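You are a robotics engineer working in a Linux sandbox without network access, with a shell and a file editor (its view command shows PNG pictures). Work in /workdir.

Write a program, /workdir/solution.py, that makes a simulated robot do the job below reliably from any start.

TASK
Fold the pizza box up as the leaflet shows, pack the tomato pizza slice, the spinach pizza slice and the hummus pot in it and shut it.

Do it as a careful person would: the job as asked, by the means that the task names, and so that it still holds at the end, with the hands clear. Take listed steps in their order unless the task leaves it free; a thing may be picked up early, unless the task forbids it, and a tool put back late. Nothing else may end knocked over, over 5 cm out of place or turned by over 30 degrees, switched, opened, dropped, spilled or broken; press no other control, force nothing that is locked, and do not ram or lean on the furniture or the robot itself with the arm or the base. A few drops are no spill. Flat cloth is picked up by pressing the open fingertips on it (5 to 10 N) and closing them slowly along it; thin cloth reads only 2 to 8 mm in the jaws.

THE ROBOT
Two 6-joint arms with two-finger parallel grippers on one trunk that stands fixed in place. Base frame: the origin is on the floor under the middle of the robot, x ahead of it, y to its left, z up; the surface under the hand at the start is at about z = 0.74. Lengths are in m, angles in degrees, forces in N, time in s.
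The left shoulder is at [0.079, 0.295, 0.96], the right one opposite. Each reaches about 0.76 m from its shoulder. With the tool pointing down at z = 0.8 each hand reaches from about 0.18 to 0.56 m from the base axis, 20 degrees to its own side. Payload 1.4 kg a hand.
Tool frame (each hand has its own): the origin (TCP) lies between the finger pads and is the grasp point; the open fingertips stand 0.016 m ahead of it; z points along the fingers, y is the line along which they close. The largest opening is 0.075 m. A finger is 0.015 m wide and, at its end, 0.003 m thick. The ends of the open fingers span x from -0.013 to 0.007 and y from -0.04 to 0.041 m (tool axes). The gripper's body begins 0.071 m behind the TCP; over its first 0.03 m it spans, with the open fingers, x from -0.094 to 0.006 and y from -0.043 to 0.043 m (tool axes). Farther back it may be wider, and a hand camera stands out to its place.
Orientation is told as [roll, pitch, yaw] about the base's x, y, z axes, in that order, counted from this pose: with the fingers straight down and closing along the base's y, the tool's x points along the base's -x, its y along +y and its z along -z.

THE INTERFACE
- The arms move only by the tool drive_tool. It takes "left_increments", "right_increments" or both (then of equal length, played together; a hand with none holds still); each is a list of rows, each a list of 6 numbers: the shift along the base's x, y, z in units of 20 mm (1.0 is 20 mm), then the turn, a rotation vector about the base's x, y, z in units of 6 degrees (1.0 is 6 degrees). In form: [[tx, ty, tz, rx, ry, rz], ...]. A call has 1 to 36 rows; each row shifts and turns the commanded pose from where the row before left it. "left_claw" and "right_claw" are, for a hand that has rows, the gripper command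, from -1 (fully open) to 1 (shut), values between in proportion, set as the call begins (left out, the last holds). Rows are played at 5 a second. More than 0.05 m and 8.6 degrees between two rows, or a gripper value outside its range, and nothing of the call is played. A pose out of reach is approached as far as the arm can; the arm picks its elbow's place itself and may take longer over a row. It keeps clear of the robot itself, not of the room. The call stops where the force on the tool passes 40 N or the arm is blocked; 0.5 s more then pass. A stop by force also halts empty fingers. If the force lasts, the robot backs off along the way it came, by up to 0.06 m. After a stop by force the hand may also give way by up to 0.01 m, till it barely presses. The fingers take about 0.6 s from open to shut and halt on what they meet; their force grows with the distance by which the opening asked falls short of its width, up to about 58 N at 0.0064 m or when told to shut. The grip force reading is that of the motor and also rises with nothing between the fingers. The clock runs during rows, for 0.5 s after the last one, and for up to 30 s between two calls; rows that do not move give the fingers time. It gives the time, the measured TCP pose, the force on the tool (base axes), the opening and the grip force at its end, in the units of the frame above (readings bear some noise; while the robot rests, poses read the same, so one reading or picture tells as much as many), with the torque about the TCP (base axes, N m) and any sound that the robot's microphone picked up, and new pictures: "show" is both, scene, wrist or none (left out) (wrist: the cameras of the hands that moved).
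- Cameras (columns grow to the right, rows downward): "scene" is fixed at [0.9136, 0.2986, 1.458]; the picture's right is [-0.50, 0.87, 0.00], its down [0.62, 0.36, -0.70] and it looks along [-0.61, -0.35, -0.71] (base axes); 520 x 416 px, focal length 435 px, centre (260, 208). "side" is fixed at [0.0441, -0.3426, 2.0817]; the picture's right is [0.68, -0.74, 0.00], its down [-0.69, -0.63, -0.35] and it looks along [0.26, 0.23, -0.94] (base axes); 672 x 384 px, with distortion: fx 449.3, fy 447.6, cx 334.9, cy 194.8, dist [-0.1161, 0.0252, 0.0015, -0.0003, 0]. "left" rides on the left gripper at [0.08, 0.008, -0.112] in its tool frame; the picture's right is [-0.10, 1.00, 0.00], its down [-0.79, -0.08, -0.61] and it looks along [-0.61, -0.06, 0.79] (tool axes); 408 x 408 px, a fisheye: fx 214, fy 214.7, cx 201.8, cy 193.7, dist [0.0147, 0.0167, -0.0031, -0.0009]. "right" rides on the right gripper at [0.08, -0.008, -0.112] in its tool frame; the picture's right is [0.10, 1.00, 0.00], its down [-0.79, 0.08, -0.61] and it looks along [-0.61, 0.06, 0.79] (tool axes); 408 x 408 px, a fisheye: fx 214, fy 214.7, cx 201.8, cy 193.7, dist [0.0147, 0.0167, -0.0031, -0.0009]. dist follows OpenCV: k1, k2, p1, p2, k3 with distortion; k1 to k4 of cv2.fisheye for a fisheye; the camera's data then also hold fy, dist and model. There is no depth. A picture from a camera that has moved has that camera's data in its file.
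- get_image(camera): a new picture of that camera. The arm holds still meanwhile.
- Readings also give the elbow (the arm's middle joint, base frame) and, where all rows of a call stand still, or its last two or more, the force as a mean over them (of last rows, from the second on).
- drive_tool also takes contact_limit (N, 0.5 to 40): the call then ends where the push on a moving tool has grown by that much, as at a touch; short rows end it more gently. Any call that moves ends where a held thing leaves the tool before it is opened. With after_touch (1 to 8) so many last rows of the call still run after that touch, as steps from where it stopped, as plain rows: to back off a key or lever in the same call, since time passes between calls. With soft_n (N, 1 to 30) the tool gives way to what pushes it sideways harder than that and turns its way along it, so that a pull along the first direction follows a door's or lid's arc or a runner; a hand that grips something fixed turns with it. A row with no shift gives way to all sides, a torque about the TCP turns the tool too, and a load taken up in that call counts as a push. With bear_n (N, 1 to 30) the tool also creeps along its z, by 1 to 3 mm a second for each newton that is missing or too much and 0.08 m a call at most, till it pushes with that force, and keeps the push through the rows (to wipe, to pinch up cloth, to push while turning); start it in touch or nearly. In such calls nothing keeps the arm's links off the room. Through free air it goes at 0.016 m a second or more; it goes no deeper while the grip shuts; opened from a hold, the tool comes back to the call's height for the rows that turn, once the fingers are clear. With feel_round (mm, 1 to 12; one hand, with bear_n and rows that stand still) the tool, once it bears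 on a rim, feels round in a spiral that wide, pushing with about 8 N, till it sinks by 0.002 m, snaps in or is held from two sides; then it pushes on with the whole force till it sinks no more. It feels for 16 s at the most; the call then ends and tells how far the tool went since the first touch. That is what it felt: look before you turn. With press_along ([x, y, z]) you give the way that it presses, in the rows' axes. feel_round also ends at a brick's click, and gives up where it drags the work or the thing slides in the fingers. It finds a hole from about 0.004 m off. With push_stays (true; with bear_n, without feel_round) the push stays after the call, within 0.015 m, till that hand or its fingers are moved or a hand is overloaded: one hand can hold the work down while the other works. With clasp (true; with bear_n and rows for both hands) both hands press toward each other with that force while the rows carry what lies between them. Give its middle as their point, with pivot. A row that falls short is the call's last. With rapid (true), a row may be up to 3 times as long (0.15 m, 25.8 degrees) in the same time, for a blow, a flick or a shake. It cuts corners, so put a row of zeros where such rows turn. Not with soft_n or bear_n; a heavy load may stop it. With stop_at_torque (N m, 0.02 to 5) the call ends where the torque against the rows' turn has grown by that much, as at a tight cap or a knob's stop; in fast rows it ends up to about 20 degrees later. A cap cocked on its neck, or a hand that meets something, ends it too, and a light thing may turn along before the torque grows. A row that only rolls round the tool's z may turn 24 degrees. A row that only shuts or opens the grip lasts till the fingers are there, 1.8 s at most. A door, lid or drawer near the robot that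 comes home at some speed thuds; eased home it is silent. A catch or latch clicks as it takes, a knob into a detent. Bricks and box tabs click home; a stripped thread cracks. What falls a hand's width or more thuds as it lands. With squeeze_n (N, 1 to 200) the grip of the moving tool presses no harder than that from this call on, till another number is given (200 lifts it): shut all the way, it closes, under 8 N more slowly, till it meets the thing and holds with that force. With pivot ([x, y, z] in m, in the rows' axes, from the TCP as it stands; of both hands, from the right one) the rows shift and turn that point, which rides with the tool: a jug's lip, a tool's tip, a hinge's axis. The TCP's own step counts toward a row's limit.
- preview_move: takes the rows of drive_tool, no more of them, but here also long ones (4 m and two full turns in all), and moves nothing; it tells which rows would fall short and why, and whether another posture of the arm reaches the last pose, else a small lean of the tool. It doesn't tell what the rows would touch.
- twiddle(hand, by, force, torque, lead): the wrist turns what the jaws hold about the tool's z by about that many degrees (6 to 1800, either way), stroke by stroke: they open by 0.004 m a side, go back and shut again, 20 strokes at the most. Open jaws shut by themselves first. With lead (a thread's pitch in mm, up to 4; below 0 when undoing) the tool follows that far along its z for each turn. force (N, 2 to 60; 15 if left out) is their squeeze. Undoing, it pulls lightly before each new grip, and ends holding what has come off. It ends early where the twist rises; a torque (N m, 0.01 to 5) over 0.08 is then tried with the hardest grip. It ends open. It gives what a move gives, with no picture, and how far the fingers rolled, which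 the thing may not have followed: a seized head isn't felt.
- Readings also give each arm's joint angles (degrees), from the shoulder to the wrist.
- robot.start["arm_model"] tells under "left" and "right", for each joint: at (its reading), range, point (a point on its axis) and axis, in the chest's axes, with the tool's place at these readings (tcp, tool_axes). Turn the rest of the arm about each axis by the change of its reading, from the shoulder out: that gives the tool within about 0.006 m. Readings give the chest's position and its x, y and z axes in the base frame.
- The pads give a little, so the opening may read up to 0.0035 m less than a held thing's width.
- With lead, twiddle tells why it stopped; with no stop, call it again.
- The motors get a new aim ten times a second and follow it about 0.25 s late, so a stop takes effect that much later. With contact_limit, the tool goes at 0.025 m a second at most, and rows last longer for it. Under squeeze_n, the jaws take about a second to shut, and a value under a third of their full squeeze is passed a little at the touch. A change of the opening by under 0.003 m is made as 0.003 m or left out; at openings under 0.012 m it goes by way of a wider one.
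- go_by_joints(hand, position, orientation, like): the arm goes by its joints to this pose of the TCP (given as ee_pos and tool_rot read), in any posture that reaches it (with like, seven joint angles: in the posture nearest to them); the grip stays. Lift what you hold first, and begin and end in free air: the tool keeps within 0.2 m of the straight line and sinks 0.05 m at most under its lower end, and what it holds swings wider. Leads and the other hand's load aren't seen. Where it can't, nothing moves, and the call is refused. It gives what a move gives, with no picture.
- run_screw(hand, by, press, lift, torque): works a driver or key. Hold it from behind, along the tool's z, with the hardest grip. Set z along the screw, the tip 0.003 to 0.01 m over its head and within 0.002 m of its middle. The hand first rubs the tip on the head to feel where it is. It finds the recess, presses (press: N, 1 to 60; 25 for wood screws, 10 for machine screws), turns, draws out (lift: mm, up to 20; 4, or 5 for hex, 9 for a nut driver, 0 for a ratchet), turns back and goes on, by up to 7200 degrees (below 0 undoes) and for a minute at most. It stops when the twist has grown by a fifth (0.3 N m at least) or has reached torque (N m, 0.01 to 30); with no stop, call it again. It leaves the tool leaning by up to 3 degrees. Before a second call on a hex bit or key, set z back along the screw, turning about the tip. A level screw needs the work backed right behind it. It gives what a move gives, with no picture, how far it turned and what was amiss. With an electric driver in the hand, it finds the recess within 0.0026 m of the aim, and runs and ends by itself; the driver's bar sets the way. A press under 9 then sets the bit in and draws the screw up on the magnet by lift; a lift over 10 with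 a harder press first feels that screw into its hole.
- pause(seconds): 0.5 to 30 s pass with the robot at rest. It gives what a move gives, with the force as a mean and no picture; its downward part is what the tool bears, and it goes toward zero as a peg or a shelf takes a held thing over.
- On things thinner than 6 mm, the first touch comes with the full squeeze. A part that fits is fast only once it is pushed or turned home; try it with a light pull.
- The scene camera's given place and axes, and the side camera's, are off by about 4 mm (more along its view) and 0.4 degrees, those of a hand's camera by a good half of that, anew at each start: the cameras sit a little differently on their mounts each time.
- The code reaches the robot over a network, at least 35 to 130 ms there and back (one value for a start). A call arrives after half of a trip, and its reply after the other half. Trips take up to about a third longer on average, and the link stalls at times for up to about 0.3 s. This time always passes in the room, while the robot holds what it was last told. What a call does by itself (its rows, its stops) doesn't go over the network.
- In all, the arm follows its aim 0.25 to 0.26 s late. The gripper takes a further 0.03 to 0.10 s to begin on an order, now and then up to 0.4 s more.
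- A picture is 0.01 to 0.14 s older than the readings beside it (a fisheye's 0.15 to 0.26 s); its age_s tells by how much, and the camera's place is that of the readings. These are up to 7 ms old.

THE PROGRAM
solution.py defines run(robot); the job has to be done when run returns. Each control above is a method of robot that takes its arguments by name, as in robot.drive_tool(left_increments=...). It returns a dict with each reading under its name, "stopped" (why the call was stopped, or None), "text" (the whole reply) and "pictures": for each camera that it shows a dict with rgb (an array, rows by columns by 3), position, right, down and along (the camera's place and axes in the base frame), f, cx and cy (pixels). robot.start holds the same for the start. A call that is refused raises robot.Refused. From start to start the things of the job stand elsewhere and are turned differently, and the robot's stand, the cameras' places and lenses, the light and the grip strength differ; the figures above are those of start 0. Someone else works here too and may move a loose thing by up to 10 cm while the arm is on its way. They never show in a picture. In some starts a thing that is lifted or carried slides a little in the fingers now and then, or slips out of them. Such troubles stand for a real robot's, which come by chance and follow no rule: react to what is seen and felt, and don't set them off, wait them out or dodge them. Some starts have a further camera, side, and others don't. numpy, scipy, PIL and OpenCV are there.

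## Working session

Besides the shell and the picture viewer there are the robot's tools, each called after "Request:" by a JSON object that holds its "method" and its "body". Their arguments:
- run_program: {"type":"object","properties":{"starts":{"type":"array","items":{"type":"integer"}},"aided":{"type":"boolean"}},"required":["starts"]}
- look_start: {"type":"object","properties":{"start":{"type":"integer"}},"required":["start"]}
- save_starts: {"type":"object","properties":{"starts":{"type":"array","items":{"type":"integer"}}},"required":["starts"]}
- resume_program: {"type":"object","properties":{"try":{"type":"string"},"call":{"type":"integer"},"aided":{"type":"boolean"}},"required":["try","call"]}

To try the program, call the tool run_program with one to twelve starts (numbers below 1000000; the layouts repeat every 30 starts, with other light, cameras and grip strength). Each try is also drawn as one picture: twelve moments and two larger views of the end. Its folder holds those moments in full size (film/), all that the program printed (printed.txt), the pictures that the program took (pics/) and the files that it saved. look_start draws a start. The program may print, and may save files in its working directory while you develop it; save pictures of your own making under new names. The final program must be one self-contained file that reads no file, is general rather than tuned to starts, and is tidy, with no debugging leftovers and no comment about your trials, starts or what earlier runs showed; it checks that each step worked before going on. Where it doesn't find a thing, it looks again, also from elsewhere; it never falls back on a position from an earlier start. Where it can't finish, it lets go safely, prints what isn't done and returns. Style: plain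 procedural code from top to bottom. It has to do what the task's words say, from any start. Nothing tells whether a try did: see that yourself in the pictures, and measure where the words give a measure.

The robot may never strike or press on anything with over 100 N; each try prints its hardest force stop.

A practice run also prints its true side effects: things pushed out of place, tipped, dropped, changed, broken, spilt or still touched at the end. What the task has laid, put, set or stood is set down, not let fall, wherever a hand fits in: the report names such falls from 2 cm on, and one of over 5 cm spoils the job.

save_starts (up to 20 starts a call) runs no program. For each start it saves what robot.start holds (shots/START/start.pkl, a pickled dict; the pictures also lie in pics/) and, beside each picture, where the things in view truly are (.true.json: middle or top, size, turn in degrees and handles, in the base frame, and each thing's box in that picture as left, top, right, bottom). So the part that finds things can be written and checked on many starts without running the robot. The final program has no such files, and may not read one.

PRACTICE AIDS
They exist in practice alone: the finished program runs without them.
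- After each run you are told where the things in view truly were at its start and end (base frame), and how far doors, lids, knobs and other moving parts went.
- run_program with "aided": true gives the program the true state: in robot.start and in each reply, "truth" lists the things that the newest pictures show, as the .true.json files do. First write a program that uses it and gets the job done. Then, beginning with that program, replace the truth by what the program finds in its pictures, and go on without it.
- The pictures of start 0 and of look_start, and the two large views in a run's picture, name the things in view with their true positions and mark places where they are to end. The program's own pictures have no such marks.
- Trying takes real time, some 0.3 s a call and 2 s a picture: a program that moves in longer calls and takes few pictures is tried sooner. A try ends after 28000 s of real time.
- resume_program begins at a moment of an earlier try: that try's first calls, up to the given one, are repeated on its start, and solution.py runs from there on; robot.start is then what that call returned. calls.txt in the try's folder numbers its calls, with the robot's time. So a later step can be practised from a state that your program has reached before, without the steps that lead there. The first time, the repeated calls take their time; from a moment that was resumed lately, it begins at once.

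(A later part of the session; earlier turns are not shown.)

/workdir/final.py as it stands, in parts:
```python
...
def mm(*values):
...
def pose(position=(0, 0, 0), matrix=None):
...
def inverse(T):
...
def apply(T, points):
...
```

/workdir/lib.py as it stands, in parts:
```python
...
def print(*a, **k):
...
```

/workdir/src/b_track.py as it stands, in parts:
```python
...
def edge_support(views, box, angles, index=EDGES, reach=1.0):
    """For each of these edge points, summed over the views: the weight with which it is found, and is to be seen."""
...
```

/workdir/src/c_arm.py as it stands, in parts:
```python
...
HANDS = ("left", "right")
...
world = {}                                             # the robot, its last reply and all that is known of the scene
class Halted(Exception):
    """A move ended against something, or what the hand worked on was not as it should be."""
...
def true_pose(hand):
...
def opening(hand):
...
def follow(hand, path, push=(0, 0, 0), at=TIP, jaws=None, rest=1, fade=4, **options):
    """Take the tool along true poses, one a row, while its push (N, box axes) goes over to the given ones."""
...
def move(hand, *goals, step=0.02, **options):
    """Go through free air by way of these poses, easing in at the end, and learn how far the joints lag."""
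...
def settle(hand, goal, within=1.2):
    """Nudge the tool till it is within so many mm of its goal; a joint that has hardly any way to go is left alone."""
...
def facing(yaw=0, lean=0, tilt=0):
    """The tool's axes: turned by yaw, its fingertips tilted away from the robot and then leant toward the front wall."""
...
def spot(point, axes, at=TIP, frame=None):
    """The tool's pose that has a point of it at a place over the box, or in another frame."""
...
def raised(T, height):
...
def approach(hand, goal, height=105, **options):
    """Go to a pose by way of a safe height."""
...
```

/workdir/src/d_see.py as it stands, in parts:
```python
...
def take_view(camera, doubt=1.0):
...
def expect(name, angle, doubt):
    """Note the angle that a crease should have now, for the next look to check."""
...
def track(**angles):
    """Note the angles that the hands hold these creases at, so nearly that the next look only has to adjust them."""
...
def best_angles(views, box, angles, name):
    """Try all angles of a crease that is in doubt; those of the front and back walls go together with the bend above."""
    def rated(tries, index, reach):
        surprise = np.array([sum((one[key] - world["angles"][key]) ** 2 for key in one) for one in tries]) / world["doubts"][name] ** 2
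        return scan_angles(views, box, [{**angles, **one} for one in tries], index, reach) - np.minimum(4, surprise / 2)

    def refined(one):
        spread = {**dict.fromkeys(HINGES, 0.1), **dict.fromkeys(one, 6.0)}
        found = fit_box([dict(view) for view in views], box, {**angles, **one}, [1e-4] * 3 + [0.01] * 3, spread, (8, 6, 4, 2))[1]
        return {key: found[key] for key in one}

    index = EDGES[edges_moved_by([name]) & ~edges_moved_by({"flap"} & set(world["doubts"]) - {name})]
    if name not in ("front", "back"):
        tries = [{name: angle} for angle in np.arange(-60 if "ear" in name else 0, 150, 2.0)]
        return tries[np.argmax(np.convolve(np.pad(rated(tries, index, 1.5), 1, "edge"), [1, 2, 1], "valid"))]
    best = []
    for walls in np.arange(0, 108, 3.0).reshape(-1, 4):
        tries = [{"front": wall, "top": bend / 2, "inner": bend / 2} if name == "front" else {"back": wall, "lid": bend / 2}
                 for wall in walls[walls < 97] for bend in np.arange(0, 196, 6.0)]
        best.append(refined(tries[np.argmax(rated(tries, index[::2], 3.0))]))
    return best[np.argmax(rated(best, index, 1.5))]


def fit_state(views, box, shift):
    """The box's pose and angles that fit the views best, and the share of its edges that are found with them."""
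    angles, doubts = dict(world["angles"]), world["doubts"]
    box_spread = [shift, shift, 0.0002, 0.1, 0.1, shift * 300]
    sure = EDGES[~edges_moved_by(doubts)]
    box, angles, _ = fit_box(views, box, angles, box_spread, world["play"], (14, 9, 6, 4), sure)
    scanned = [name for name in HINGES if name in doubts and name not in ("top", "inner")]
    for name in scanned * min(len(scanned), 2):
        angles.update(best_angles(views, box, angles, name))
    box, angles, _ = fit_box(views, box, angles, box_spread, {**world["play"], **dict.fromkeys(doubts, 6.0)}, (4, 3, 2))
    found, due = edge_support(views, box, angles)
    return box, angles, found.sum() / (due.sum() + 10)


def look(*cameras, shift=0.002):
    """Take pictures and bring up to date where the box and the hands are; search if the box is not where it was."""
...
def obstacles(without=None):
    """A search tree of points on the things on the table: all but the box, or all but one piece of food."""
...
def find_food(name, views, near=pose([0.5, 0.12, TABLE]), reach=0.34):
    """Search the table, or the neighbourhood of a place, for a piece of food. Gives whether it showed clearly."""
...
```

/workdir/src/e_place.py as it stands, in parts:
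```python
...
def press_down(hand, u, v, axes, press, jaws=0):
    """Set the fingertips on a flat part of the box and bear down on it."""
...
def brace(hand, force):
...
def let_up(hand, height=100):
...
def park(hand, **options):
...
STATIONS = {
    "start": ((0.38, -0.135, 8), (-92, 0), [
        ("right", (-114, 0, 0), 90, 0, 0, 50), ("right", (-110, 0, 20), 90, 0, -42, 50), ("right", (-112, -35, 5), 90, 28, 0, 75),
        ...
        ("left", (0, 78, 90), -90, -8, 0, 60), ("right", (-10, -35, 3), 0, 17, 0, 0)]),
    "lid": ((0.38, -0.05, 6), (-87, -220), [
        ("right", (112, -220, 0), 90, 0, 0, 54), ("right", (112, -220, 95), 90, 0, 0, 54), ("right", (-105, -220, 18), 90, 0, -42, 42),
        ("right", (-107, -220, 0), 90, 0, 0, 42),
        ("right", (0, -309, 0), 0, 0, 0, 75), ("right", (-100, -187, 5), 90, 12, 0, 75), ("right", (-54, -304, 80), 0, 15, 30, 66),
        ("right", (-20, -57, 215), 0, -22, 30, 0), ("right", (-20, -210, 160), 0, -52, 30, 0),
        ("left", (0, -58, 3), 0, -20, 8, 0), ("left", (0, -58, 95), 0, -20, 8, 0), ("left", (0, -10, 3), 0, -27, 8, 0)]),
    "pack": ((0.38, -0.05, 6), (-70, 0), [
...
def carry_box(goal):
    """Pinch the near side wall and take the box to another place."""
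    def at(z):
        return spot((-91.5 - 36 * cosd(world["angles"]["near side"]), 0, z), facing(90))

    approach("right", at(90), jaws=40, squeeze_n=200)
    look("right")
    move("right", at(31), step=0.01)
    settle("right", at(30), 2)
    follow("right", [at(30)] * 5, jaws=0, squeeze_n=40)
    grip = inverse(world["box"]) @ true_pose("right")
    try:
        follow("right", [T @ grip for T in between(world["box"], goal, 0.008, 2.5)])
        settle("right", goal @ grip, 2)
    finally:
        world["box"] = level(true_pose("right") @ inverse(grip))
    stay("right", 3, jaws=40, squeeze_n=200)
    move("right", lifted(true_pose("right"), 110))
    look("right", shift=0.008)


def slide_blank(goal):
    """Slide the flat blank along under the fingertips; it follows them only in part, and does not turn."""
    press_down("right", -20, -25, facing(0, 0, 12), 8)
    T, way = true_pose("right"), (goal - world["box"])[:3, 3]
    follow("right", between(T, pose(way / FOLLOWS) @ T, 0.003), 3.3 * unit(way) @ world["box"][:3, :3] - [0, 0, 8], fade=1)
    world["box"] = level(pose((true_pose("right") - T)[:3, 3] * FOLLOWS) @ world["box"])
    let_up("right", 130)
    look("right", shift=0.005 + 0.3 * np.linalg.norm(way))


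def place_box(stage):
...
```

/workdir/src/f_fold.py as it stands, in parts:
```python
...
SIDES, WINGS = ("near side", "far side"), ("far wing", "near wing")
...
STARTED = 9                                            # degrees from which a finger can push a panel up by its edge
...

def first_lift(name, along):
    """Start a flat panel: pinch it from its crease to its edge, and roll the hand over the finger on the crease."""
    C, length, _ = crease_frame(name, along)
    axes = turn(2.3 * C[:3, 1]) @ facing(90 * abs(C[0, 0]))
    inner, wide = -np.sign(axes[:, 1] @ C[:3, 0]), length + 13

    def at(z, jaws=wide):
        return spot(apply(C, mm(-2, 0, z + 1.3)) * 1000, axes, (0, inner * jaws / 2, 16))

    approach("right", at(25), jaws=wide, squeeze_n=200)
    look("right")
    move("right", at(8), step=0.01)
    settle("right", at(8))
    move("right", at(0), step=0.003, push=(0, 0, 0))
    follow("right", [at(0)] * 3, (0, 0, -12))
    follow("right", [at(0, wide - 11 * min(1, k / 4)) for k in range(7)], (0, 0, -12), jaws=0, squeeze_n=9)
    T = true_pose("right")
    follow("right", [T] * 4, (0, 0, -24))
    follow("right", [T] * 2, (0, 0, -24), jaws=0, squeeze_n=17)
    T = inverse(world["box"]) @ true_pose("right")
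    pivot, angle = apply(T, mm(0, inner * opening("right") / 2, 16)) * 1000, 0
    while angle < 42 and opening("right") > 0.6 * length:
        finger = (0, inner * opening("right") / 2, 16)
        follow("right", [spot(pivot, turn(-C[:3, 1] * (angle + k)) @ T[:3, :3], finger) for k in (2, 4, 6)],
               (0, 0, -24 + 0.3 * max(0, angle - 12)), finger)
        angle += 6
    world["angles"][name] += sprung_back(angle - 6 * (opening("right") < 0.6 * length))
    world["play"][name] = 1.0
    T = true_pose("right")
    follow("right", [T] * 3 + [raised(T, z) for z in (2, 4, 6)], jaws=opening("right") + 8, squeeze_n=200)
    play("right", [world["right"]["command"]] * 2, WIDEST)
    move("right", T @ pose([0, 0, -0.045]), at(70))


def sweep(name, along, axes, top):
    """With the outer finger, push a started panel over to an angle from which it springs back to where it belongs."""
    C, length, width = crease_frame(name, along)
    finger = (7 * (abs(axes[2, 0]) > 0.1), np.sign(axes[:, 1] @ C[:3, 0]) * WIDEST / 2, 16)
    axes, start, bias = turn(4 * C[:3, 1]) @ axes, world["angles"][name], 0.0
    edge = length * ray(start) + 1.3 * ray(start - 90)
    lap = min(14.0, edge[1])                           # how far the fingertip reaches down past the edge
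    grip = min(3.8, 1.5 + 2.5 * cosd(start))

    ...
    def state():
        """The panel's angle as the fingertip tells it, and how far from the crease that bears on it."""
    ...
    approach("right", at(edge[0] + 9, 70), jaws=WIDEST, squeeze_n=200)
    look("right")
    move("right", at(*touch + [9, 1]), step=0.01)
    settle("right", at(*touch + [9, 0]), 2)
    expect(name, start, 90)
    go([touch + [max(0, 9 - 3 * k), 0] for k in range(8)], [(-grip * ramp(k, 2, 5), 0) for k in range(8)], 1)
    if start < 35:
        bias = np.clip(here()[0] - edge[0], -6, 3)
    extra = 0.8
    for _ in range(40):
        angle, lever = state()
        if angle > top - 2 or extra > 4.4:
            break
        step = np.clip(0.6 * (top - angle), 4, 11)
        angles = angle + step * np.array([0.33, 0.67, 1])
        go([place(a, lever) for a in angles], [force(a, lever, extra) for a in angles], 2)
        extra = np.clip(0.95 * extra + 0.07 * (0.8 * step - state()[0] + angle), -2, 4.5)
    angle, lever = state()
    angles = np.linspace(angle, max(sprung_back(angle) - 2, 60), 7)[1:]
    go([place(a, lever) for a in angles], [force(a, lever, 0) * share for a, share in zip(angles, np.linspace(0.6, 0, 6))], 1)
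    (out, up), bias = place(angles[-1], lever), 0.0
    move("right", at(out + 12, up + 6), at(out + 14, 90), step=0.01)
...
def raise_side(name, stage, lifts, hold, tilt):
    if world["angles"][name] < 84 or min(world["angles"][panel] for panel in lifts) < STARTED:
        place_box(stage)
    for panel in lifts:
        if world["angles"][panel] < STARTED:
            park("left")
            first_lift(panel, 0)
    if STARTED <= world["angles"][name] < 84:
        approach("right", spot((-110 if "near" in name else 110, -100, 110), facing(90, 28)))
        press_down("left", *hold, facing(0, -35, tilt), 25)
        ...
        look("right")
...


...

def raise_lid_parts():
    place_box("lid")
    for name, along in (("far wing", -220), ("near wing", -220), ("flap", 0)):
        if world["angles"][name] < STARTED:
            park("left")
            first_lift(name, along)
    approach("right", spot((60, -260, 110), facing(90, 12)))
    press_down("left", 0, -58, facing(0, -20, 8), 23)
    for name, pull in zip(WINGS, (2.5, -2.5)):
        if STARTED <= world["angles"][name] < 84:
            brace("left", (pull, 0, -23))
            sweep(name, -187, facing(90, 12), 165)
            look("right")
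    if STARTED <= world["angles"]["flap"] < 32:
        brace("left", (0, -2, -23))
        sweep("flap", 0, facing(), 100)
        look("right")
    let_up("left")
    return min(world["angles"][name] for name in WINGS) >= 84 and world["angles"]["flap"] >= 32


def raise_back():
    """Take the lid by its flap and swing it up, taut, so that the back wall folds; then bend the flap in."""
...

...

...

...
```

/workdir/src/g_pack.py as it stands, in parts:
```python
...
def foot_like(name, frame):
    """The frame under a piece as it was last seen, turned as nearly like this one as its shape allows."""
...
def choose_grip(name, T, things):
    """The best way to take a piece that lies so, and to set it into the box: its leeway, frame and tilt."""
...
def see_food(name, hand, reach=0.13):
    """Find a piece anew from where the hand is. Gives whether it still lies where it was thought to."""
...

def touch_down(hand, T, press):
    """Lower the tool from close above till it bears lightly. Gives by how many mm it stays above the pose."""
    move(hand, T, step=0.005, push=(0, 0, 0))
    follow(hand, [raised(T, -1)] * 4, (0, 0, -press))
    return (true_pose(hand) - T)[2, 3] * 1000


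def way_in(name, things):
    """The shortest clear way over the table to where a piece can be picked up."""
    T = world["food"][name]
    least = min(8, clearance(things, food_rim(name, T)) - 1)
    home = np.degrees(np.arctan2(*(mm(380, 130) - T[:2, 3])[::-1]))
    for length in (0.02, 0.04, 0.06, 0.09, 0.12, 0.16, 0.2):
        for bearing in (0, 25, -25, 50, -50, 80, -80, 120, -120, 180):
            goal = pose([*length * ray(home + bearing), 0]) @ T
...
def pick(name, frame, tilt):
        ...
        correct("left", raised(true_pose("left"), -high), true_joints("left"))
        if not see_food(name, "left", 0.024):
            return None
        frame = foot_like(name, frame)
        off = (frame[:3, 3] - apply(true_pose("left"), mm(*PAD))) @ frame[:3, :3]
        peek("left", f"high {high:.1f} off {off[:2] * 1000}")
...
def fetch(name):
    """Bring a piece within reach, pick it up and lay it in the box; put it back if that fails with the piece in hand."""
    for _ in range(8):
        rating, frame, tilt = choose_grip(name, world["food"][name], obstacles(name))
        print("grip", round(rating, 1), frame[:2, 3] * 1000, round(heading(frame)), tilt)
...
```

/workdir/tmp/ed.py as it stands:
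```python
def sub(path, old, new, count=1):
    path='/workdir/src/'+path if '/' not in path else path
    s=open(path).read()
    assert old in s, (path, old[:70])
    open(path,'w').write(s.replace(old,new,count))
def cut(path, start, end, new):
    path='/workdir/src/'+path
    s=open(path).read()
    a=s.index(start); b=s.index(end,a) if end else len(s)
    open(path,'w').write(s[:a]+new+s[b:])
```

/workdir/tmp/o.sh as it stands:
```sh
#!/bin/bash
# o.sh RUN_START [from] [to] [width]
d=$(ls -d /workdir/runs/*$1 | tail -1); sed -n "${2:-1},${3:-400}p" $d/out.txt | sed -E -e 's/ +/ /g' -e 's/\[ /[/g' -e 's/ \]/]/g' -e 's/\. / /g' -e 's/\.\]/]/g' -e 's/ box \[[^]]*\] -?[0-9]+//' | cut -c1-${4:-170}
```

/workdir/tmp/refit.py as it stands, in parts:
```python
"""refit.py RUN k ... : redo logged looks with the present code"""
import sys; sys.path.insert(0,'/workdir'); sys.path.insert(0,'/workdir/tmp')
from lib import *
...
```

```bash
cd /workdir && cat src/b_track.py
```

```text
from a_geom import *


# ---------------------------------------------------------------- fitting the box to pictures

def edge_samples(step=0.005):
    """Points along the blank's cut edges and creases: panel, panel beyond (-1: none), place, direction, outward."""
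    rows, names = [], list(PANELS)
    for number, name in enumerate(names):
        outline = PANELS[name][3]
        for a, b in zip(outline, np.roll(outline, -1, 0)):
            length, along = np.linalg.norm(b - a), unit(b - a)
            out = np.array([along[1], -along[0]])
            count = int(length / step) if length > 0.008 else 0
            for point in a + (b - a) * (np.arange(count)[:, None] + 0.5) / max(count, 1):
                beyond = [k for k, other in enumerate(names) if inside(PANELS[other][3], point + out * 0.0005)]
                if not beyond or PANELS[names[beyond[0]]][0] == name:
                    rows.append([number, beyond[0] if beyond else -1, *point, MID, *along, 0, *out, 0])
    rows = np.array(rows)
    return rows[:, 0].astype(int), rows[:, 1].astype(int), rows[:, 2:5], rows[:, 5:8], rows[:, 8:11]


def panel_bounds():
    """Each panel's outline as six half planes."""
    bounds = np.tile([0.0, 0.0, -1.0], (len(PANELS), 6, 1))
    for number, (_, _, _, outline) in enumerate(PANELS.values()):
        corners = outline if len(outline) <= 6 else outline[[0, 1, 2, -3, -2, -1]]
        for k, (a, b) in enumerate(zip(corners, np.roll(corners, -1, 0))):
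            out = unit([b[1] - a[1], a[0] - b[0]])
            bounds[number, k] = [*out, -out @ a]
    return bounds


def chain(name):
    return [] if name == "floor" else chain(PANELS[name][0]) + [name]


EDGE_PANEL, EDGE_BEYOND, EDGE_POINT, EDGE_ALONG, EDGE_OUT = edge_samples()
EDGES = np.arange(len(EDGE_PANEL))
BOUNDS = panel_bounds()
MOVED_BY = np.array([[hinge in chain(name) for hinge in HINGES] for name in PANELS])


def edges_moved_by(names):
    return MOVED_BY[EDGE_PANEL][:, [HINGES.index(name) for name in names]].any(1)


def placed_panels(box, angles):
    return box @ np.array(list(panel_poses(angles).values()))


def panel_hits(panels, eye, points):
    """For each panel and each ray from the eye through a point: how far along it meets the panel (1 is at the point)."""
    start = np.einsum("pji,pj->pi", panels[:, :3, :3], eye - panels[:, :3, 3])
    ray = (points - eye) @ panels[:, :3, :3]
    t = (np.where(start[:, 2] > MID, CARD, 0.0) - start[:, 2])[:, None] / (ray[..., 2] + 1e-12)
    spot = start[:, None, :2] + t[..., None] * ray[..., :2]
    within = (spot @ BOUNDS[:, :, :2].transpose(0, 2, 1) + BOUNDS[:, None, :, 2]).max(2) < 0
    return np.where(within & (t > 0), t, np.inf)


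def dot(a, b):
    return (a * b).sum(-1, keepdims=True)


def edges_from(eye, panels, index):
    """The edge points in sight of an eye: numbers, places, directions, the way off the panel, which border on the table."""
    own, beyond = EDGE_PANEL[index], EDGE_BEYOND[index]
    crease = (beyond >= 0)[:, None]
    R, R2 = panels[own, :3, :3], panels[beyond, :3, :3]
    point, along, out, onward = (np.einsum("nij,nj->ni", M, v[index]) for M, v in
                                 ((R, EDGE_POINT), (R, EDGE_ALONG), (R, EDGE_OUT), (R2, EDGE_OUT)))
    point += panels[own, :3, 3]
    sight = eye - point
    face, face2 = R[:, :, 2] * np.sign(dot(sight, R[:, :, 2])), R2[:, :, 2] * np.sign(dot(sight, R2[:, :, 2]))
    aside = np.cross(along, sight)
    aside *= np.sign(dot(aside, out)) / (np.sqrt(dot(aside, aside)) + 1e-12)
    both_faces = crease & (dot(aside, onward) > 0)
    near, far = (np.isinf(panel_hits(panels, eye, point + aside * d)).all(0) for d in (0.0025, 0.006))
    bare = near & far & ~both_faces[:, 0]
    cut = np.where(dot(sight, out) < 0, face, -face * bare[:, None])
    point += MID * np.where(both_faces, (face + face2) / np.maximum(1 + dot(face, face2), 1), np.where(crease, aside, cut))
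    hits = panel_hits(panels, eye, point)
    hits[own, np.arange(len(own))] = hits[np.where(beyond < 0, own, beyond), np.arange(len(own))] = np.inf
    seen = (hits.min(0) > 1 - 0.002 / np.sqrt(dot(sight, sight))[:, 0]) & ((near == far) | both_faces[:, 0])
    return [a[seen] for a in (index, point, along, aside, bare)]


def visible_edges(view, panels, index):
    """The edge points within a picture: numbers, places, pixels, normals, weights, and which border on the table."""
    picture = view["picture"]
    index, point, along, aside, bare = edges_from(view["pose"][:3, 3], panels, index)
    local = apply(inverse(view["pose"]), np.stack([point, point + along * 0.001, point + aside * 0.001]))
    pixel, ahead, beside = project(picture, local)
    tangent = ahead - pixel
    length = np.sqrt(dot(tangent, tangent)) + 1e-9
    normal = tangent[:, ::-1] * [1, -1] / length
    normal *= np.where(dot(normal, beside - pixel) < 0, -1, 1)
    seen = (pixel > 4).all(1) & (pixel < np.array(picture["rgb"].shape[1::-1]) - 5).all(1) & (local[0, :, 2] > 0.01)
    return [a[seen] for a in (index, point, pixel, normal, np.minimum(1.0, length[:, 0] * 1.5), bare)]


def make_view(picture, camera, centre, covariance):
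    """A picture with its camera's pose, how unsure that is, and maps of brightness, brownness and what isn't the robot."""
    rgb = picture["rgb"].astype(np.float32)
    soft = cv2.GaussianBlur(rgb, (0, 0), 1.2) + 3
    low, high = np.percentile(soft[..., 2], [80, 97])
    white = np.median(soft[(soft[..., 2] >= low) & (soft[..., 2] <= high)], 0)
    shade = np.log(soft / white)
    brown = shade[..., 0] - shade[..., 2]
    dark = (shade[..., 0] < -2.2) | (shade[..., 0] < -0.85) & (brown < 0.05 - 0.3 * shade[..., 0])
    dark = cv2.morphologyEx(dark.astype(np.uint8), cv2.MORPH_OPEN, np.ones((3, 3), np.uint8))
    return {"picture": picture, "pose": camera, "centre": centre, "covariance": covariance, "shade": shade, "brown": brown,
            "light": np.log(cv2.GaussianBlur(0.4 * rgb[..., 1] + 0.6 * rgb[..., 2], (0, 0), 0.6) + 20),
            "free": 1 - cv2.dilate(dark, np.ones((3, 3), np.uint8)).astype(np.float32)}


def edge_strength(view, pixel, normal, bare, reach):
    """How much of an edge there is at each half pixel across the edge points, and where that can be told."""
    steps = np.arange(-reach - 2, reach + 2.01, 0.5)
    line = pixel[:, None] + steps[None, :, None] * normal[:, None]
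    along = 1.5 * normal[:, None, ::-1] * [1, -1]
    light = sum(sample(view["light"], line + k * along) for k in (-1, 0, 1)) / 3
    free = sample(view["free"], line) > 0.9
    free = free[:, :-8] & free[:, 8:] & free[:, 4:-4]
    step = light[:, 6:-2] - light[:, 2:-6]
    furrow = np.minimum(light[:, :-8], light[:, 8:]) - light[:, 4:-4]
    return np.where(bare[:, None], step / 0.16, np.maximum(np.abs(step), 2 * furrow) / 0.09) * free, free, steps[4:-4]


def edge_support(views, box, angles, index=EDGES, reach=1.0):
    """For each of these edge points, summed over the views: the weight with which it is found, and is to be seen."""
    found, due = np.zeros((2, len(EDGES)))
    panels = placed_panels(box, angles)
    for view in views:
        seen, _, pixel, normal, weight, bare = visible_edges(view, panels, index)
        if len(seen):
            strength, free, _ = edge_strength(view, pixel, normal, bare, reach)
            weight = weight * free.all(1) * np.where(bare, 1.0, 0.6)
            found[seen] += weight * np.clip(strength.max(1) * 1.5 - 0.5, 0, 1)
            due[seen] += weight
    return found, due


def match_edges(view, panels, index, reach):
    """Look for the card's edge across each visible edge point."""
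    index, point, pixel, normal, weight, bare = visible_edges(view, panels, index)
    keep = bare | (reach < 7)
    index, point, pixel, normal, weight, bare = (a[keep] for a in (index, point, pixel, normal, weight, bare))
    if len(index) == 0:
        return index, point, pixel, normal, weight
    strength, _, steps = edge_strength(view, pixel, normal, bare, reach)
    peak = (strength[:, 1:-1] >= np.maximum(strength[:, :-2], strength[:, 2:])) & (strength[:, :-2] * strength[:, 2:] > 0)
    j = 1 + np.argmax(peak * np.minimum(strength, 2.5)[:, 1:-1] * np.exp(-0.6 * (steps[1:-1] / reach) ** 2), 1)
    i = np.arange(len(j))
    a, b, c = strength[i, j - 1], strength[i, j], strength[i, j + 1]
    shift = steps[j] + 0.5 * np.clip(0.5 * (a - c) / (a - 2 * b + c - 1e-9), -1, 1)
    good = peak[i, j - 1] & (b > 0.6)
    local = np.einsum("nji,nj->ni", panels[EDGE_PANEL[index], :3, :3], point - panels[EDGE_PANEL[index], :3, 3])
    return [a[good] for a in (index, local, pixel + shift[:, None] * normal, normal, weight * np.where(bare, 1.0, 0.4))]


def pixel_slopes(picture, back, point, normal):
    """The points' pixels, and how fast these move along the normals as the points move in space."""
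    pixels = project(picture, apply(back, point + np.vstack([np.zeros(3), np.eye(3) * 1e-4])[:, None]))
    return pixels[0], dot(pixels[1:] - pixels[0], normal)[..., 0].T / 1e-4


def fit_box(views, box, angles, box_spread, angle_spread, reaches, index=EDGES):
    """Adjust the box's pose, its fold angles and the cameras' poses till the card's edges match the pictures."""
    size = 6 + len(HINGES)
    prior = np.zeros((size + 6 * len(views),) * 2)
    prior[:size, :size] = np.diag(np.r_[box_spread, [angle_spread[name] for name in HINGES]] ** -2.0)
    for k, view in enumerate(views):
        prior[size + 6 * k:size + 6 * k + 6, size + 6 * k:size + 6 * k + 6] = np.linalg.inv(view["covariance"])
    angles, moved = dict(angles), np.zeros(len(prior))
    for reach in reaches:
        matches = [match_edges(view, placed_panels(box, angles), index, reach) for view in views]
        for _ in range(3):
            panels = placed_panels(box, angles)
            information, pull = prior.copy(), prior @ moved
            for k, (view, (seen, local, found, normal, weight)) in enumerate(zip(views, matches)):
                point = np.einsum("nij,nj->ni", panels[EDGE_PANEL[seen], :3, :3], local) + panels[EDGE_PANEL[seen], :3, 3]
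                pixel, slope = pixel_slopes(view["picture"], inverse(view["pose"]), point, normal)
                J = np.zeros((len(seen), len(prior)))
                J[:, :3], J[:, 3:6] = slope, np.radians(np.cross(point - box[:3, 3], slope))
                moment = np.cross(point, slope)
                for j, name in enumerate(HINGES):
                    axis, crease = panels[j + 1, :3, :3] @ PANELS[name][2], apply(panels[j + 1], PANELS[name][1])
                    J[:, 6 + j] = np.radians(moment @ axis + slope @ np.cross(crease, axis)) * MOVED_BY[EDGE_PANEL[seen], j]
                J[:, size + 6 * k:size + 6 * k + 6] = -np.c_[slope, np.radians(np.cross(point - view["centre"], slope))]
                error = dot(pixel - found, normal)[:, 0]
                weight = 0.3 * weight / (max(0.6, reach / 5) ** 2 + error ** 2)
                information += J.T @ (J * weight[:, None])
                pull += J.T @ (weight * error)
            step = -np.linalg.solve(information, pull)
            moved += step
            box = pose(step[:3]) @ about(box[:3, 3], step[3:6]) @ box
            for j, name in enumerate(HINGES):
                angles[name] += step[6 + j]
            for view, d in zip(views, step[size:].reshape(-1, 6)):
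                view["pose"] = pose(d[:3]) @ about(view["centre"], d[3:]) @ view["pose"]
    return box, angles, np.sqrt(np.diag(np.linalg.inv(information)))


def scan_angles(views, box, tries, index, reach):
    """How well the pictures bear out each of these sets of angles."""
    supports = [edge_support(views, box, angles, index, reach) for angles in tries]
    return np.array([found.sum() - 0.45 * due.sum() for found, due in supports])


def seen_at(view, image, points):
    return sample(image, project(view["picture"], apply(inverse(view["pose"]), points)))


def best_places(score, T, reach, step, spins, count=1):
    """Try a pose shifted over a square grid and turned about its z; score(places, axes) rates the tries."""
    shifts = np.arange(-np.round(reach / step), np.round(reach / step) + 1) * step
    places = apply(T, np.stack(np.meshgrid(shifts, shifts, [0.0]), -1).reshape(-1, 3))
    axes = [T[:3, :3] @ turn([0, 0, spin]) for spin in spins]
    scores, found = np.array([score(places[:, None], R) for R in axes]), []
    for _ in range(count):
        j, k = np.unravel_index(scores.argmax(), scores.shape)
        found.append((scores[j, k], pose(places[k], axes[j])))
        scores[max(0, j - 2):j + 3, np.linalg.norm(places - places[k], axis=1) < 2.5 * step] = -np.inf
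    return found


def search_box(views, box, angles, reach, spin):
    """The place on the table, within a reach and a turn of this one, where the box's outline best parts card from table."""
    probes = []
    for view in views:
        _, point, _, aside, bare = edges_from(view["pose"][:3, 3], placed_panels(box, angles), EDGES[::3])
        out = aside[bare] @ box[:3, :3] * [1, 1, 0]
        card = np.clip((view["brown"] - 0.14) / 0.16, 0, 1)
        probes.append((view, apply(inverse(box), point[bare]), out / (np.sqrt(dot(out, out)) + 1e-9),
                       card * view["free"], (1 - card) * view["free"]))

    def scorer(gap):
        return lambda places, R: sum((seen_at(view, card, places + (point - gap * out) @ R.T)
                                      * seen_at(view, table, places + (point + gap * out) @ R.T)).sum(1)
                                     for view, point, out, card, table in probes)

    rough = best_places(scorer(0.015), box, reach, 0.02, np.arange(-spin, spin + 1, 7.5), 5)
    return max((best_places(scorer(0.007), T, 0.018, 0.006, np.arange(-8, 9, 2))[0] for _, T in rough), key=lambda p: p[0])[1]


FINGER_OUTLINE = [
    [(8.3, -39.1, 11.3), (7.7, -44.0, -14.0), (8.1, -52.3, -34.8), (7.9, -59.2, -51.3), (8.1, -59.2, -69.3)],
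    [(-35.2, -37.4, -32.9), (-16.0, -36.4, -4.7), (6.2, -35.8, 12.0)],
    [(1.3, 36.6, 17.0), (-24.2, 37.1, -9.3), (-45.9, 37.4, -42.2)],
    [(8.0, 60.6, -58.7), (7.6, 60.0, -52.4), (8.6, 50.9, -34.3), (8.4, 43.0, -14.5), (7.8, 39.2, 10.3)],
    [(3.2, -5.5, -61.5), (2.5, -25.8, -61.0)], [(2.3, 18.3, -71.8), (2.2, -1.1, -71.8)]]


def fit_mount(picture, mount, mirror):
    """Where a hand's camera truly sits on the tool, from the outline of the open fingers (mm, of the right hand)."""
    pieces = np.array([pair for line in FINGER_OUTLINE for pair in zip(line, line[1:])]) * [1, mirror, 1] / 1000
    span = pieces[:, 1] - pieces[:, 0]
    point = (pieces[:, :1] + span[:, None] * np.linspace(0.1, 0.9, 7)[:, None]).reshape(-1, 3)
    along = np.repeat(span, 7, 0) * 0.02 * mirror
    red = cv2.GaussianBlur(picture["rgb"][..., 0].astype(np.float32), (0, 0), 0.7)
    prior, moved = np.diag(np.repeat([0.002, 0.25], 3) ** -2.0), np.zeros(6)
    for reach in (12, 7, 4, 2.5, 2):
        pixel, ahead = project(picture, apply(inverse(mount), np.stack([point, point + along])))
        normal = (ahead - pixel)[:, ::-1] * [-1, 1] / np.linalg.norm(ahead - pixel, axis=1)[:, None]
        steps = np.arange(-reach - 1, reach + 1.01, 0.25)
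        line = sample(red, pixel[:, None] + steps[None, :, None] * normal[:, None])
        rise = (line[:, 8:] - line[:, :-8]) * (line[:, :-8] < 90)
        error, slope = steps[4:-4][rise.argmax(1)], pixel_slopes(picture, inverse(mount), point, normal)[1]
        J, step = -np.c_[slope, np.radians(np.cross(point - mount[:3, 3], slope))], np.zeros(6)
        for _ in range(4):
            weight = 0.5 * (rise.max(1) > 25) / ((reach / 6) ** 2 + (error - J @ step) ** 2)
            step = np.linalg.solve(J.T @ (J * weight[:, None]) + prior, J.T @ (weight * error) - prior @ moved)
        moved += step
        mount = pose(step[:3]) @ about(mount[:3, 3], step[3:]) @ mount
    return mount, np.mean((rise.max(1) > 25) & (np.abs(error - J @ step) < 0.6))


# ---------------------------------------------------------------- finding the food
# A piece's frame has its origin in the middle of its top; a slice has its crust at +y.

TOMATO, SPINACH, POT = "tomato pizza slice", "spinach pizza slice", "hummus pot"
FOOD_SIZE = {TOMATO: mm(48, 104, 16), SPINACH: mm(48, 104, 16), POT: mm(52, 52, 21)}
RING = np.array([[cosd(a), sind(a), 0] for a in range(0, 360, 15)])


def ramp(value, low, high):
    return np.clip((value - low) / (high - low), 0, 1)


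def slice_scorer(view, name, gap):
    """Rates places by how well a rectangle of topping, of this slice's colour, and the bread under it end where they should."""
    red, yellow = view["shade"][..., 0] - view["shade"][..., 1], view["shade"][..., 1] - view["shade"][..., 2]
    sauce = ramp(red, 0.42, 0.58) * ramp(red - yellow, -0.15, 0.05) if name == TOMATO else ramp(-red, -0.04, 0.08) * ramp(yellow, 0.2, 0.35)
    topping = np.maximum(sauce, ramp(-red, -0.24, -0.14) * ramp(yellow, 0.3, 0.42))
    rim = [(s * 21.5, y, 0, s, 0, 0) for s in (-1, 1) for y in np.linspace(-44, 32, 10)]
    rim = np.array(rim + [(x, y, 0, 0, s, 0) for s, y in ((-1, -50), (1, 39)) for x in np.linspace(-15, 15, 5)])
    within, beyond = (rim[:, :3] / 1000 + s * gap * rim[:, 3:] for s in (-1, 1))
    middle = np.array([(x, y, 0) for x in (-12, 0, 12) for y in np.linspace(-42, 32, 9)]) / 1000
    ends = [np.array([(x / 1000, s * y, z) for x in (-14, 0, 14) for s in (-1, 1)])
            for y, z in ((0.052 - gap, 0), (0.052 + gap, 0), (0.052 + gap, -0.016))]
    cheese = ramp(-red, -0.42, -0.28) * ramp(yellow, 0.3, 0.42)

    def score(places, R):
        def at(image, points):
            return seen_at(view, image, places + points @ R.T)
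        border = (at(topping, within) * (1 - at(topping, beyond))).mean(1)
        colours = ramp(at(sauce, middle).mean(1), 0.03, 0.25) * ramp(at(cheese, middle).mean(1), -0.05, 0.08)
        on, *off = (at(view["brown"], points) for points in ends)
        return (0.72 * border + 0.28 * ramp(on - np.minimum(*off), 0.08, 0.28).mean(1)) * colours
    return score


def pot_scorer(view, name, gap):
    """Rates places by how well an even cream disc, brighter or yellower than what is round it, with a word on it, shows there."""
    bright = view["shade"][..., :2].mean(2)
    red, yellow = view["shade"][..., 0] - view["shade"][..., 1], view["shade"][..., 1] - view["shade"][..., 2]
    cream = ramp(bright, -1.0, -0.7) * ramp(-red, -0.2, -0.14) * ramp(-yellow, -0.42, -0.33)
    cream *= np.maximum(ramp(yellow, 0.03, 0.11), 0.2 + 0.8 * ramp(bright, -0.05, 0.05))
    within, beyond, word = RING * (0.026 - gap), RING * (0.026 + gap), np.vstack([RING[::3] * 0.004, RING[::2] * 0.009])

    def score(places, R):
        def at(image, points):
            return seen_at(view, image, places + points @ R.T)
        lid = at(bright, within)
        step = lid - at(bright, beyond)
        rim = ramp(np.maximum(0, step) + 2 * np.maximum(0, at(yellow, within) - at(yellow, beyond)), 0.01, 0.18) * ramp(step, -0.26, -0.12)
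        even = ramp(-np.median(np.abs(lid - at(bright, RING * 0.015)), 1), -0.11, -0.06)
        middle = at(bright, word).mean(1)
        darker = ramp(np.percentile(lid, 75, axis=1) - middle, -0.02, 0.04) * ramp(middle - np.median(lid, 1), -0.55, -0.35)
        return ((rim * at(cream, within)).mean(1) * even * (0.3 + 0.7 * darker)) ** 1.6
    return score


def near_pot_scorer(view, name, gap):
    """Rates places near by how well the colour changes across the rims of the pot's lid and foot, in light or shade."""
    red, yellow = view["shade"][..., 0] - view["shade"][..., 1], view["shade"][..., 1] - view["shade"][..., 2]
    bright = view["shade"][..., :2].mean(2)
    colour, glare = np.dstack([yellow, 0.25 * bright]), ramp(bright, -0.1, 0.1)
    cream = np.maximum(glare, ramp(yellow, 0.0, 0.06)) * ramp(-yellow, -0.5, -0.4) * ramp(-red, -0.24, -0.18)

    def score(places, R):
        def at(image, points):
            return seen_at(view, image, places + points @ R.T)
        front = RING[RING @ R.T @ unit((view["pose"][:3, 3] - places.mean((0, 1))) * [1, 1, 0]) > 0.6]
        within, beyond = (np.vstack([RING * (0.026 + d), front * (0.02 + d) - [0, 0, 0.021]]) for d in (-gap, gap))
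        rim = ramp(np.linalg.norm(at(colour, within) - at(colour, beyond), axis=2), 0.02, 0.12)
        even = ramp(-np.median(np.abs(at(yellow, within[:len(RING)]) - at(yellow, RING * 0.013)), 1), -0.09, -0.045)
        return (rim.mean(1) * even * at(cream, RING * 0.018).mean(1)) ** 1.7
    return score


def fit_lid(view, T):
    """The place of the pot's lid, close by: its size in the picture tells the distance better than the table does."""
    shade = np.log(cv2.GaussianBlur(view["picture"]["rgb"].astype(np.float32), (0, 0), 0.7) + 10)
    colour = np.dstack([shade[..., 1] - shade[..., 2], 0.25 * shade[..., :2].mean(2)])
    rim, back = np.array([[cosd(a), sind(a), 0] for a in range(0, 360, 6)]) * 0.0255, inverse(view["pose"])
    prior, moved = np.eye(3) / 0.005 ** 2, np.zeros(3)
    for reach in (4, 3, 2, 2):
        point = apply(T, rim) + moved
        pixel, ahead = project(view["picture"], apply(back, np.stack([point, point + np.cross(T[:3, 2], rim @ T[:3, :3].T) / 50])))
        normal = (ahead - pixel)[:, ::-1] * [-1, 1] / np.linalg.norm(ahead - pixel, axis=1)[:, None]
        steps = np.arange(-reach - 1, reach + 1.01, 0.25)
        line = pixel[:, None] + steps[None, :, None] * normal[:, None]
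        change = np.linalg.norm(sample(colour, line[:, 8:]) - sample(colour, line[:, :-8]), axis=2)
        error, J, step = steps[4:-4][change.argmax(1)], pixel_slopes(view["picture"], back, point, normal)[1], np.zeros(3)
        for _ in range(4):
            weight = 0.3 * (change.max(1) > 0.02) * sample(view["free"], line).min(1) / (0.25 + (error - J @ step) ** 2)
            step = np.linalg.solve(J.T @ (J * weight[:, None]) + prior, J.T @ (weight * error) - prior @ moved)
        moved += step
    return pose(moved * [1, 1, 0]) @ T


def search_food(views, name, T, reach, spin):
    """The best place for a piece of food within a reach and a turn of this one, and how well it shows there (0 to 1 a view)."""
    distance = np.linalg.norm(views[0]["pose"][:3, 3] - T[:3, 3])

    def scorer(gap):
        rater = slice_scorer if name != POT else near_pot_scorer if reach < 0.05 and distance < 0.25 else pot_scorer
        scores = [rater(view, name, gap) for view in views]
        return lambda places, R: sum(score(places, R) for score in scores)

    def spins(most, step):
        return [0] if name == POT else np.arange(-most, most + 0.1, step)

    fine = scorer(0.004)
    rough = best_places(scorer(0.007), T, reach, 0.008, spins(spin, 15), 4)
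    score, T = max((best_places(fine, T, 0.008, 0.002, spins(9, 3))[0] for _, T in rough), key=lambda p: p[0])
    T = best_places(scorer(0.002), T, 0.003, 0.00075, spins(3, 1))[0][1]
    return fit_lid(views[0], T) if name == POT and reach < 0.05 and distance < 0.15 else T, score
```

```bash
cd /workdir && python3 - <<'EOF'
import sys
sys.path.insert(0,'/workdir/tmp')
from ed import sub, cut
# table edge
sub('src/e_place.py','"start": ((0.38, -0.135, 8), (-92, 0), [','"start": ((0.38, -0.135, 8), (-104, 0), [')
sub('src/e_place.py','''    "lid": ((0.38, -0.05, 6), (-87, -220), [
        ("right", (112, -220, 0), 90, 0, 0, 54), ("right", (112, -220, 95), 90, 0, 0, 54), ("right", (-105, -220, 18), 90, 0, -42, 42),
        ("right", (-107, -220, 0), 90, 0, 0, 42),
''','''    "near wing": ((0.38, -0.05, 6), (-104, -220), [
        ("right", (-105, -220, 18), 90, 0, -42, 42), ("right", (-107, -220, 0), 90, 0, 0, 42), ("right", (-107, -220, 95), 90, 0, 0, 42)]),
    "lid": ((0.38, -0.05, 6), (-75, -220), [
        ("right", (112, -220, 0), 90, 0, 0, 54), ("right", (112, -220, 95), 90, 0, 0, 54),
''')
sub('src/e_place.py','("left", (0, -58, 3), 0, -20, 8, 0), ("left", (0, -58, 95), 0, -20, 8, 0)','("left", (0, -58, 3), 0, -20, 0, 0), ("left", (0, -58, 95), 0, -20, 0, 0)')
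sub('src/e_place.py','look("right", shift=0.008)','look("right", *world["cameras"], shift=0.008)')
sub('src/e_place.py','look("right", shift=0.005 + 0.3 * np.linalg.norm(way))','look("right", *world["cameras"], shift=0.005 + 0.3 * np.linalg.norm(way))')
sub('src/d_see.py','found, due = edge_support(views, box, angles)','found, due = edge_support([view for view in views if view["camera"] in HANDS], box, angles)')
sub('src/d_see.py','np.arange(-60 if "ear" in name else 0, 150, 2.0)]','np.arange(-60 if "ear" in name else 0, min(150, world["angles"][name] + 1.4 * world["doubts"][name]), 2.0)]')
# first lift
sub('src/f_fold.py','''def first_lift(name, along):
    """Start a flat panel: pinch it from its crease to its edge, and roll the hand over the finger on the crease."""''','''def first_lift(name, along, inside):
    """Start a flat panel: pinch it from so many mm inside its crease to its edge, and roll the hand over the inner finger."""''')
sub('src/f_fold.py','mm(-2, 0, z + 1.3)) * 1000, axes, (0, inner * jaws / 2, 16))','mm(-inside, 0, z + 1.3)) * 1000, axes, (0, inner * jaws / 2, 16))')
sub('src/f_fold.py','''    look("right")
    move("right", at(8), step=0.01)
    settle("right", at(8))
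    move("right", at(0), step=0.003, push=(0, 0, 0))
''','''    look("right")
    if (world["box"] @ C)[0, 3] < world["near edge"] + 0.01:
        raise Halted("the crease is not over the table")
    move("right", at(8), step=0.01)
    settle("right", at(8))
    world["play"][name] = 3.0
    move("right", at(0), step=0.003, push=(0, 0, 0))
''')
sub('src/f_fold.py','''    T = inverse(world["box"]) @ true_pose("right")
    pivot, angle =''','''    T = inverse(world["box"]) @ true_pose("right")
    print(f"pinched {opening('right') - length:.1f}, inner finger at", (apply(inverse(C) @ T, mm(0, inner * opening("right") / 2, 16)) * 1000).round(1))
    pivot, angle =''')
sub('src/f_fold.py','''        angle += 6
''','''        angle += 6
        trail.append(round(opening("right") - length, 1))
    print("rolled", trail)
''')
sub('src/f_fold.py','''    inner, wide = -np.sign(axes[:, 1] @ C[:3, 0]), length + 13
''','''    inner, wide = -np.sign(axes[:, 1] @ C[:3, 0]), length + 13
    trail = []
''')
sub('src/f_fold.py','''def sweep(name, along, axes, top):''','''def start_panel(name, along, stage):
    for inside in (2, 3.5, 0.5):
        if world["angles"][name] < STARTED:
            place_box(stage)
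            park("left")
            first_lift(name, along, inside)


def sweep(name, along, axes, top):''')
sub('src/f_fold.py','''    if world["angles"][name] < 84 or min(world["angles"][panel] for panel in lifts) < STARTED:
        place_box(stage)
    for panel in lifts:
        if world["angles"][panel] < STARTED:
            park("left")
            first_lift(panel, 0)
    if STARTED <= world["angles"][name] < 84:
''','''    for panel in lifts:
        start_panel(panel, 0, stage)
    if STARTED <= world["angles"][name] < 84:
        place_box(stage)
''')
sub('src/f_fold.py','''    extra = 0.8
    for _ in range(40):
        angle, lever = state()
        if angle > top - 2 or extra > 4.4:
            break
''','''    extra, checks = 0.8, [70, 115] * (name in WINGS)
    for _ in range(40):
        if checks and (state()[0] > checks[0] or extra > 3):
            track(**{name: state()[0]})
            look("right", shift=0.005)
            checks, bias = checks[1:], 0.0
            print("felt", state())
            expect(name, start, 90)
        angle, lever = state()
        if angle > top - 2 or extra > 4.4:
            break
''')
sub('src/f_fold.py','''    angle, lever = state()
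    angles = np.linspace(angle, max(''','''    angle, lever = state()
    print(f"swept to {angle:.0f} lever {lever:.0f} extra {extra:.1f}")
    angles = np.linspace(angle, max(''')
cut('src/f_fold.py','def raise_lid_parts():','def raise_back():','''def raise_lid_parts():
    for name, along, stage in (("near wing", -220, "near wing"), ("far wing", -220, "lid"), ("flap", 0, "lid")):
        start_panel(name, along, stage)
    place_box("lid")
    approach("right", spot((60, -260, 110), facing(90, 12)))
    press_down("left", 0, -58, facing(0, -20), 26)
    for name, pull in zip(WINGS, (2.5, -2.5)):
        if STARTED <= world["angles"][name] < 84:
            brace("left", (pull, 0, -26))
            sweep(name, -187, facing(90, 12), 165)
            look("right", shift=0.004)
    if STARTED <= world["angles"]["flap"] < 32:
        brace("left", (0, -2, -26))
        sweep("flap", 0, facing(), 100)
        look("right", shift=0.004)
    let_up("left")
    return min(world["angles"][name] for name in WINGS) >= 84 and world["angles"]["flap"] >= 32


''')
# packing
cut('src/g_pack.py','def touch_down(hand, T, press):','def way_in(','''def touch_down(hand, T, press):
    """Lower the tool from close above till it bears lightly. Gives by how many mm it stays above the pose."""
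    move(hand, T, step=0.005, push=(0, 0, 0))
    high = (true_pose(hand) - T)[2, 3] * 1000
    for _ in range(4):
        follow(hand, [raised(T, high - z) for z in (1, 2, 2, 2)], (0, 0, -press))
        before, high = high, (true_pose(hand) - T)[2, 3] * 1000
        if before - high < 3:
            break
    print(f"touch {high:.1f} after {_ + 1}")
    return high


''')
sub('src/g_pack.py','''        if not see_food(name, "left", 0.024):
            return None
        frame = foot_like(name, frame)
        off =''','''        find_food(name, [take_view("left")], world["food"][name], 0.024)
        frame = foot_like(name, frame)
        off =''')
sub('src/g_pack.py','''    for _ in range(8):
        rating, frame, tilt = choose_grip(name, world["food"][name], obstacles(name))''','''    for attempt in range(8):
        rating, frame, tilt = choose_grip(name, world["food"][name], obstacles(name))''')
EOF
grep -n "cut\b\|def " tmp/ed.py; grep -n "saved" runs/087_start7/out.txt runs/087_start2/out.txt; tmp/o.sh 087_start7 1 400 150 | sed -n '/stand_back at/,$p' | head -90
```

```text
1:def sub(path, old, new, count=1):
6:def cut(path, start, end, new):
runs/087_start7/out.txt:7:saved 01_survey at call 10 t 13.1
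runs/087_start7/out.txt:27:saved 02_raise_near_side at call 96 t 194.2
runs/087_start7/out.txt:42:saved 03_raise_far_side at call 189 t 371.3
runs/087_start7/out.txt:62:saved 04_fold_ears at call 255 t 524.1
runs/087_start7/out.txt:116:saved 05_fold_front at call 347 t 706.2
runs/087_start7/out.txt:136:saved 06_raise_lid_parts at call 463 t 929.8
runs/087_start7/out.txt:145:saved 07_raise_lid_parts at call 521 t 1039.8
runs/087_start7/out.txt:152:saved 08_stand_back at call 549 t 1102.6
runs/087_start7/out.txt:165:saved 09_pack_tomato_pizza_slice at call 575 t 1149.7
runs/087_start7/out.txt:187:saved 10_pack_spinach_pizza_slice at call 677 t 1368.6
runs/087_start7/out.txt:209:saved 11_pack_spinach_pizza_slice at call 761 t 1557.6
runs/087_start7/out.txt:231:saved 12_pack_spinach_pizza_slice at call 853 t 1756.8
runs/087_start7/out.txt:253:saved 13_pack_spinach_pizza_slice at call 937 t 1951.7
runs/087_start2/out.txt:7:saved 01_survey at call 10 t 12.9
runs/087_start2/out.txt:21:saved 02_raise_near_side at call 81 t 161.2
runs/087_start2/out.txt:32:saved 03_raise_far_side at call 180 t 336.5
runs/087_start2/out.txt:52:saved 04_fold_ears at call 254 t 494.2
runs/087_start2/out.txt:106:saved 05_fold_front at call 347 t 673.1
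runs/087_start2/out.txt:126:saved 06_raise_lid_parts at call 486 t 921.9
runs/087_start2/out.txt:135:saved 07_raise_lid_parts at call 535 t 1018.8
runs/087_start2/out.txt:142:saved 08_stand_back at call 559 t 1073.7
runs/087_start2/out.txt:155:saved 09_pack_tomato_pizza_slice at call 584 t 1117.8
runs/087_start2/out.txt:201:saved 10_pack_spinach_pizza_slice at call 711 t 1341.8
runs/087_start2/out.txt:249:saved 11_pack_spinach_pizza_slice at call 846 t 1580.3
runs/087_start2/out.txt:296:saved 12_pack_spinach_pizza_slice at call 992 t 1828.1
runs/087_start2/out.txt:345:saved 13_pack_spinach_pizza_slice at call 1146 t 2089.8
saved 08_stand_back at call 549 t 1102.6
> pack tomato pizza slice
 > fetch tomato pizza slice
 grip 15.3 [364.7 146.5] 60 7
 > pick tomato pizza slice 7
 (box [374 -54] 7) high -0.7 off [-0.5 0.5] l at [7.8 202.3 1.1] F [0 0 -1.5] w 66.2/0 
 shut l at [6.8 202.8 1.3] F [0 0 0] w 43.0/2 
 > put tomato pizza slice 7
 look#55 left 0.74 corr [-0 3 2] err [7 4] 0.1 {lid: 0} OFF {nw: 91/55}
 in hand [1 3.5] 0.56 was -0.5 to -27.0 -37.0
 set 5.1 l at [-24.9 -38.7 8.8] F [0 0 -1.5] w 39.6/6 
 look#56 left 0.75 corr [-1 -2 -1] err [8 -1] 0.5 OFF {nw: 90/55}
 t [-24.6 -36] -91
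saved 09_pack_tomato_pizza_slice at call 575 t 1149.7
> pack spinach pizza slice
 > fetch spinach pizza slice
 grip -93.0 [689.7 51.9] 118 0
 > draw_in spinach pizza slice
 grip -93.0 [693.3 61.4] 117 0
 > draw_in spinach pizza slice
 grip -93.0 [692.3 60.9] 117 0
 > draw_in spinach pizza slice
 grip -93.0 [689.8 67.1] 116 0
 > draw_in spinach pizza slice
 grip -93.0 [691.5 62.2] 115 0
 > draw_in spinach pizza slice
 grip -93.0 [694 61.9] 116 0
 > draw_in spinach pizza slice
 grip -93.0 [697.7 60.1] 116 0
 > draw_in spinach pizza slice
 grip -93.0 [693 61.2] 116 0
 > draw_in spinach pizza slice
 food#23 spinac 0.86 err [8 -0] 0
 look#57 left 0.75 corr [3 -0 0] err [8 -3] 0.5 OFF {nw: 89/55}
 t [-24.9 -35.9] -91
saved 10_pack_spinach_pizza_slice at call 677 t 1368.6
> pack spinach pizza slice
 > fetch spinach pizza slice
 grip -93.0 [694.7 49.8] 119 0
 > draw_in spinach pizza slice
 grip -93.0 [702.2 60.5] 118 0
 > draw_in spinach pizza slice
 grip -93.0 [702.6 60.6] 118 0
 > draw_in spinach pizza slice
 grip -93.0 [705.9 58.3] 118 0
 > draw_in spinach pizza slice
 grip -93.0 [702.6 60.7] 118 0
 > draw_in spinach pizza slice
 grip -93.0 [700.6 61.7] 118 0
 > draw_in spinach pizza slice
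 grip -93.0 [701.7 60.2] 118 0
 > draw_in spinach pizza slice
 grip -93.0 [702.2 60.7] 118 0
 > draw_in spinach pizza slice
 food#41 spinac 0.86 err [7 -1] 1
 look#58 left 0.80 corr [1 -0 1] err [7 -5] 0.6 OFF {back: 45/40, nw: 88/55}
 t [-22.2 -37.1] -87
saved 11_pack_spinach_pizza_slice at call 761 t 1557.6
> pack spinach pizza slice
 > fetch spinach pizza slice
 grip -93.0 [695.7 48.4] 119 0
 > draw_in spinach pizza slice
 grip -93.0 [705.6 54.7] 116 0
 > draw_in spinach pizza slice
 grip -93.0 [708.4 56.3] 117 0
 > draw_in spinach pizza slice
 grip -93.0 [708.1 56.3] 117 0
 > draw_in spinach pizza slice
 grip -93.0 [708.1 55.7] 117 0
 > draw_in spinach pizza slice
 grip -93.0 [707.6 57] 117 0
 > draw_in spinach pizza slice
 grip -93.0 [708.6 56.6] 117 0
 > draw_in spinach pizza slice
 grip -93.0 [708.6 57.2] 117 0
 > draw_in spinach pizza slice
 food#59 spinac 1.08 err [6 -1] 2
 look#59 left 0.79 corr [0 -1 0] err [7 -5] 0.7 OFF {back: 46/40, nw: 86/55}
 t [-22.2 -37.1] -89
saved 12_pack_spinach_pizza_slice at call 853 t 1756.8
> pack spinach pizza slice
 > fetch spinach pizza slice
 grip -93.0 [696.4 48.4] 120 0
 > draw_in spinach pizza slice
 grip -93.0 [708.4 54.5] 117 0
 > draw_in spinach pizza slice
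 grip -93.0 [710.7 56.1] 117 0
 > draw_in spinach pizza slice
 grip -93.0 [711.6 56] 117 0
 > draw_in spinach pizza sliceTraceback (most recent call last):
  File "<stdin>", line 91, in <module>
  File "/workdir/tmp/ed.py", line 8, in cut
    s=open(path).read()
      ~~~~^^^^^^
FileNotFoundError: [Errno 2] No such file or directory: '/workdir/src/src/f_fold.py'
```

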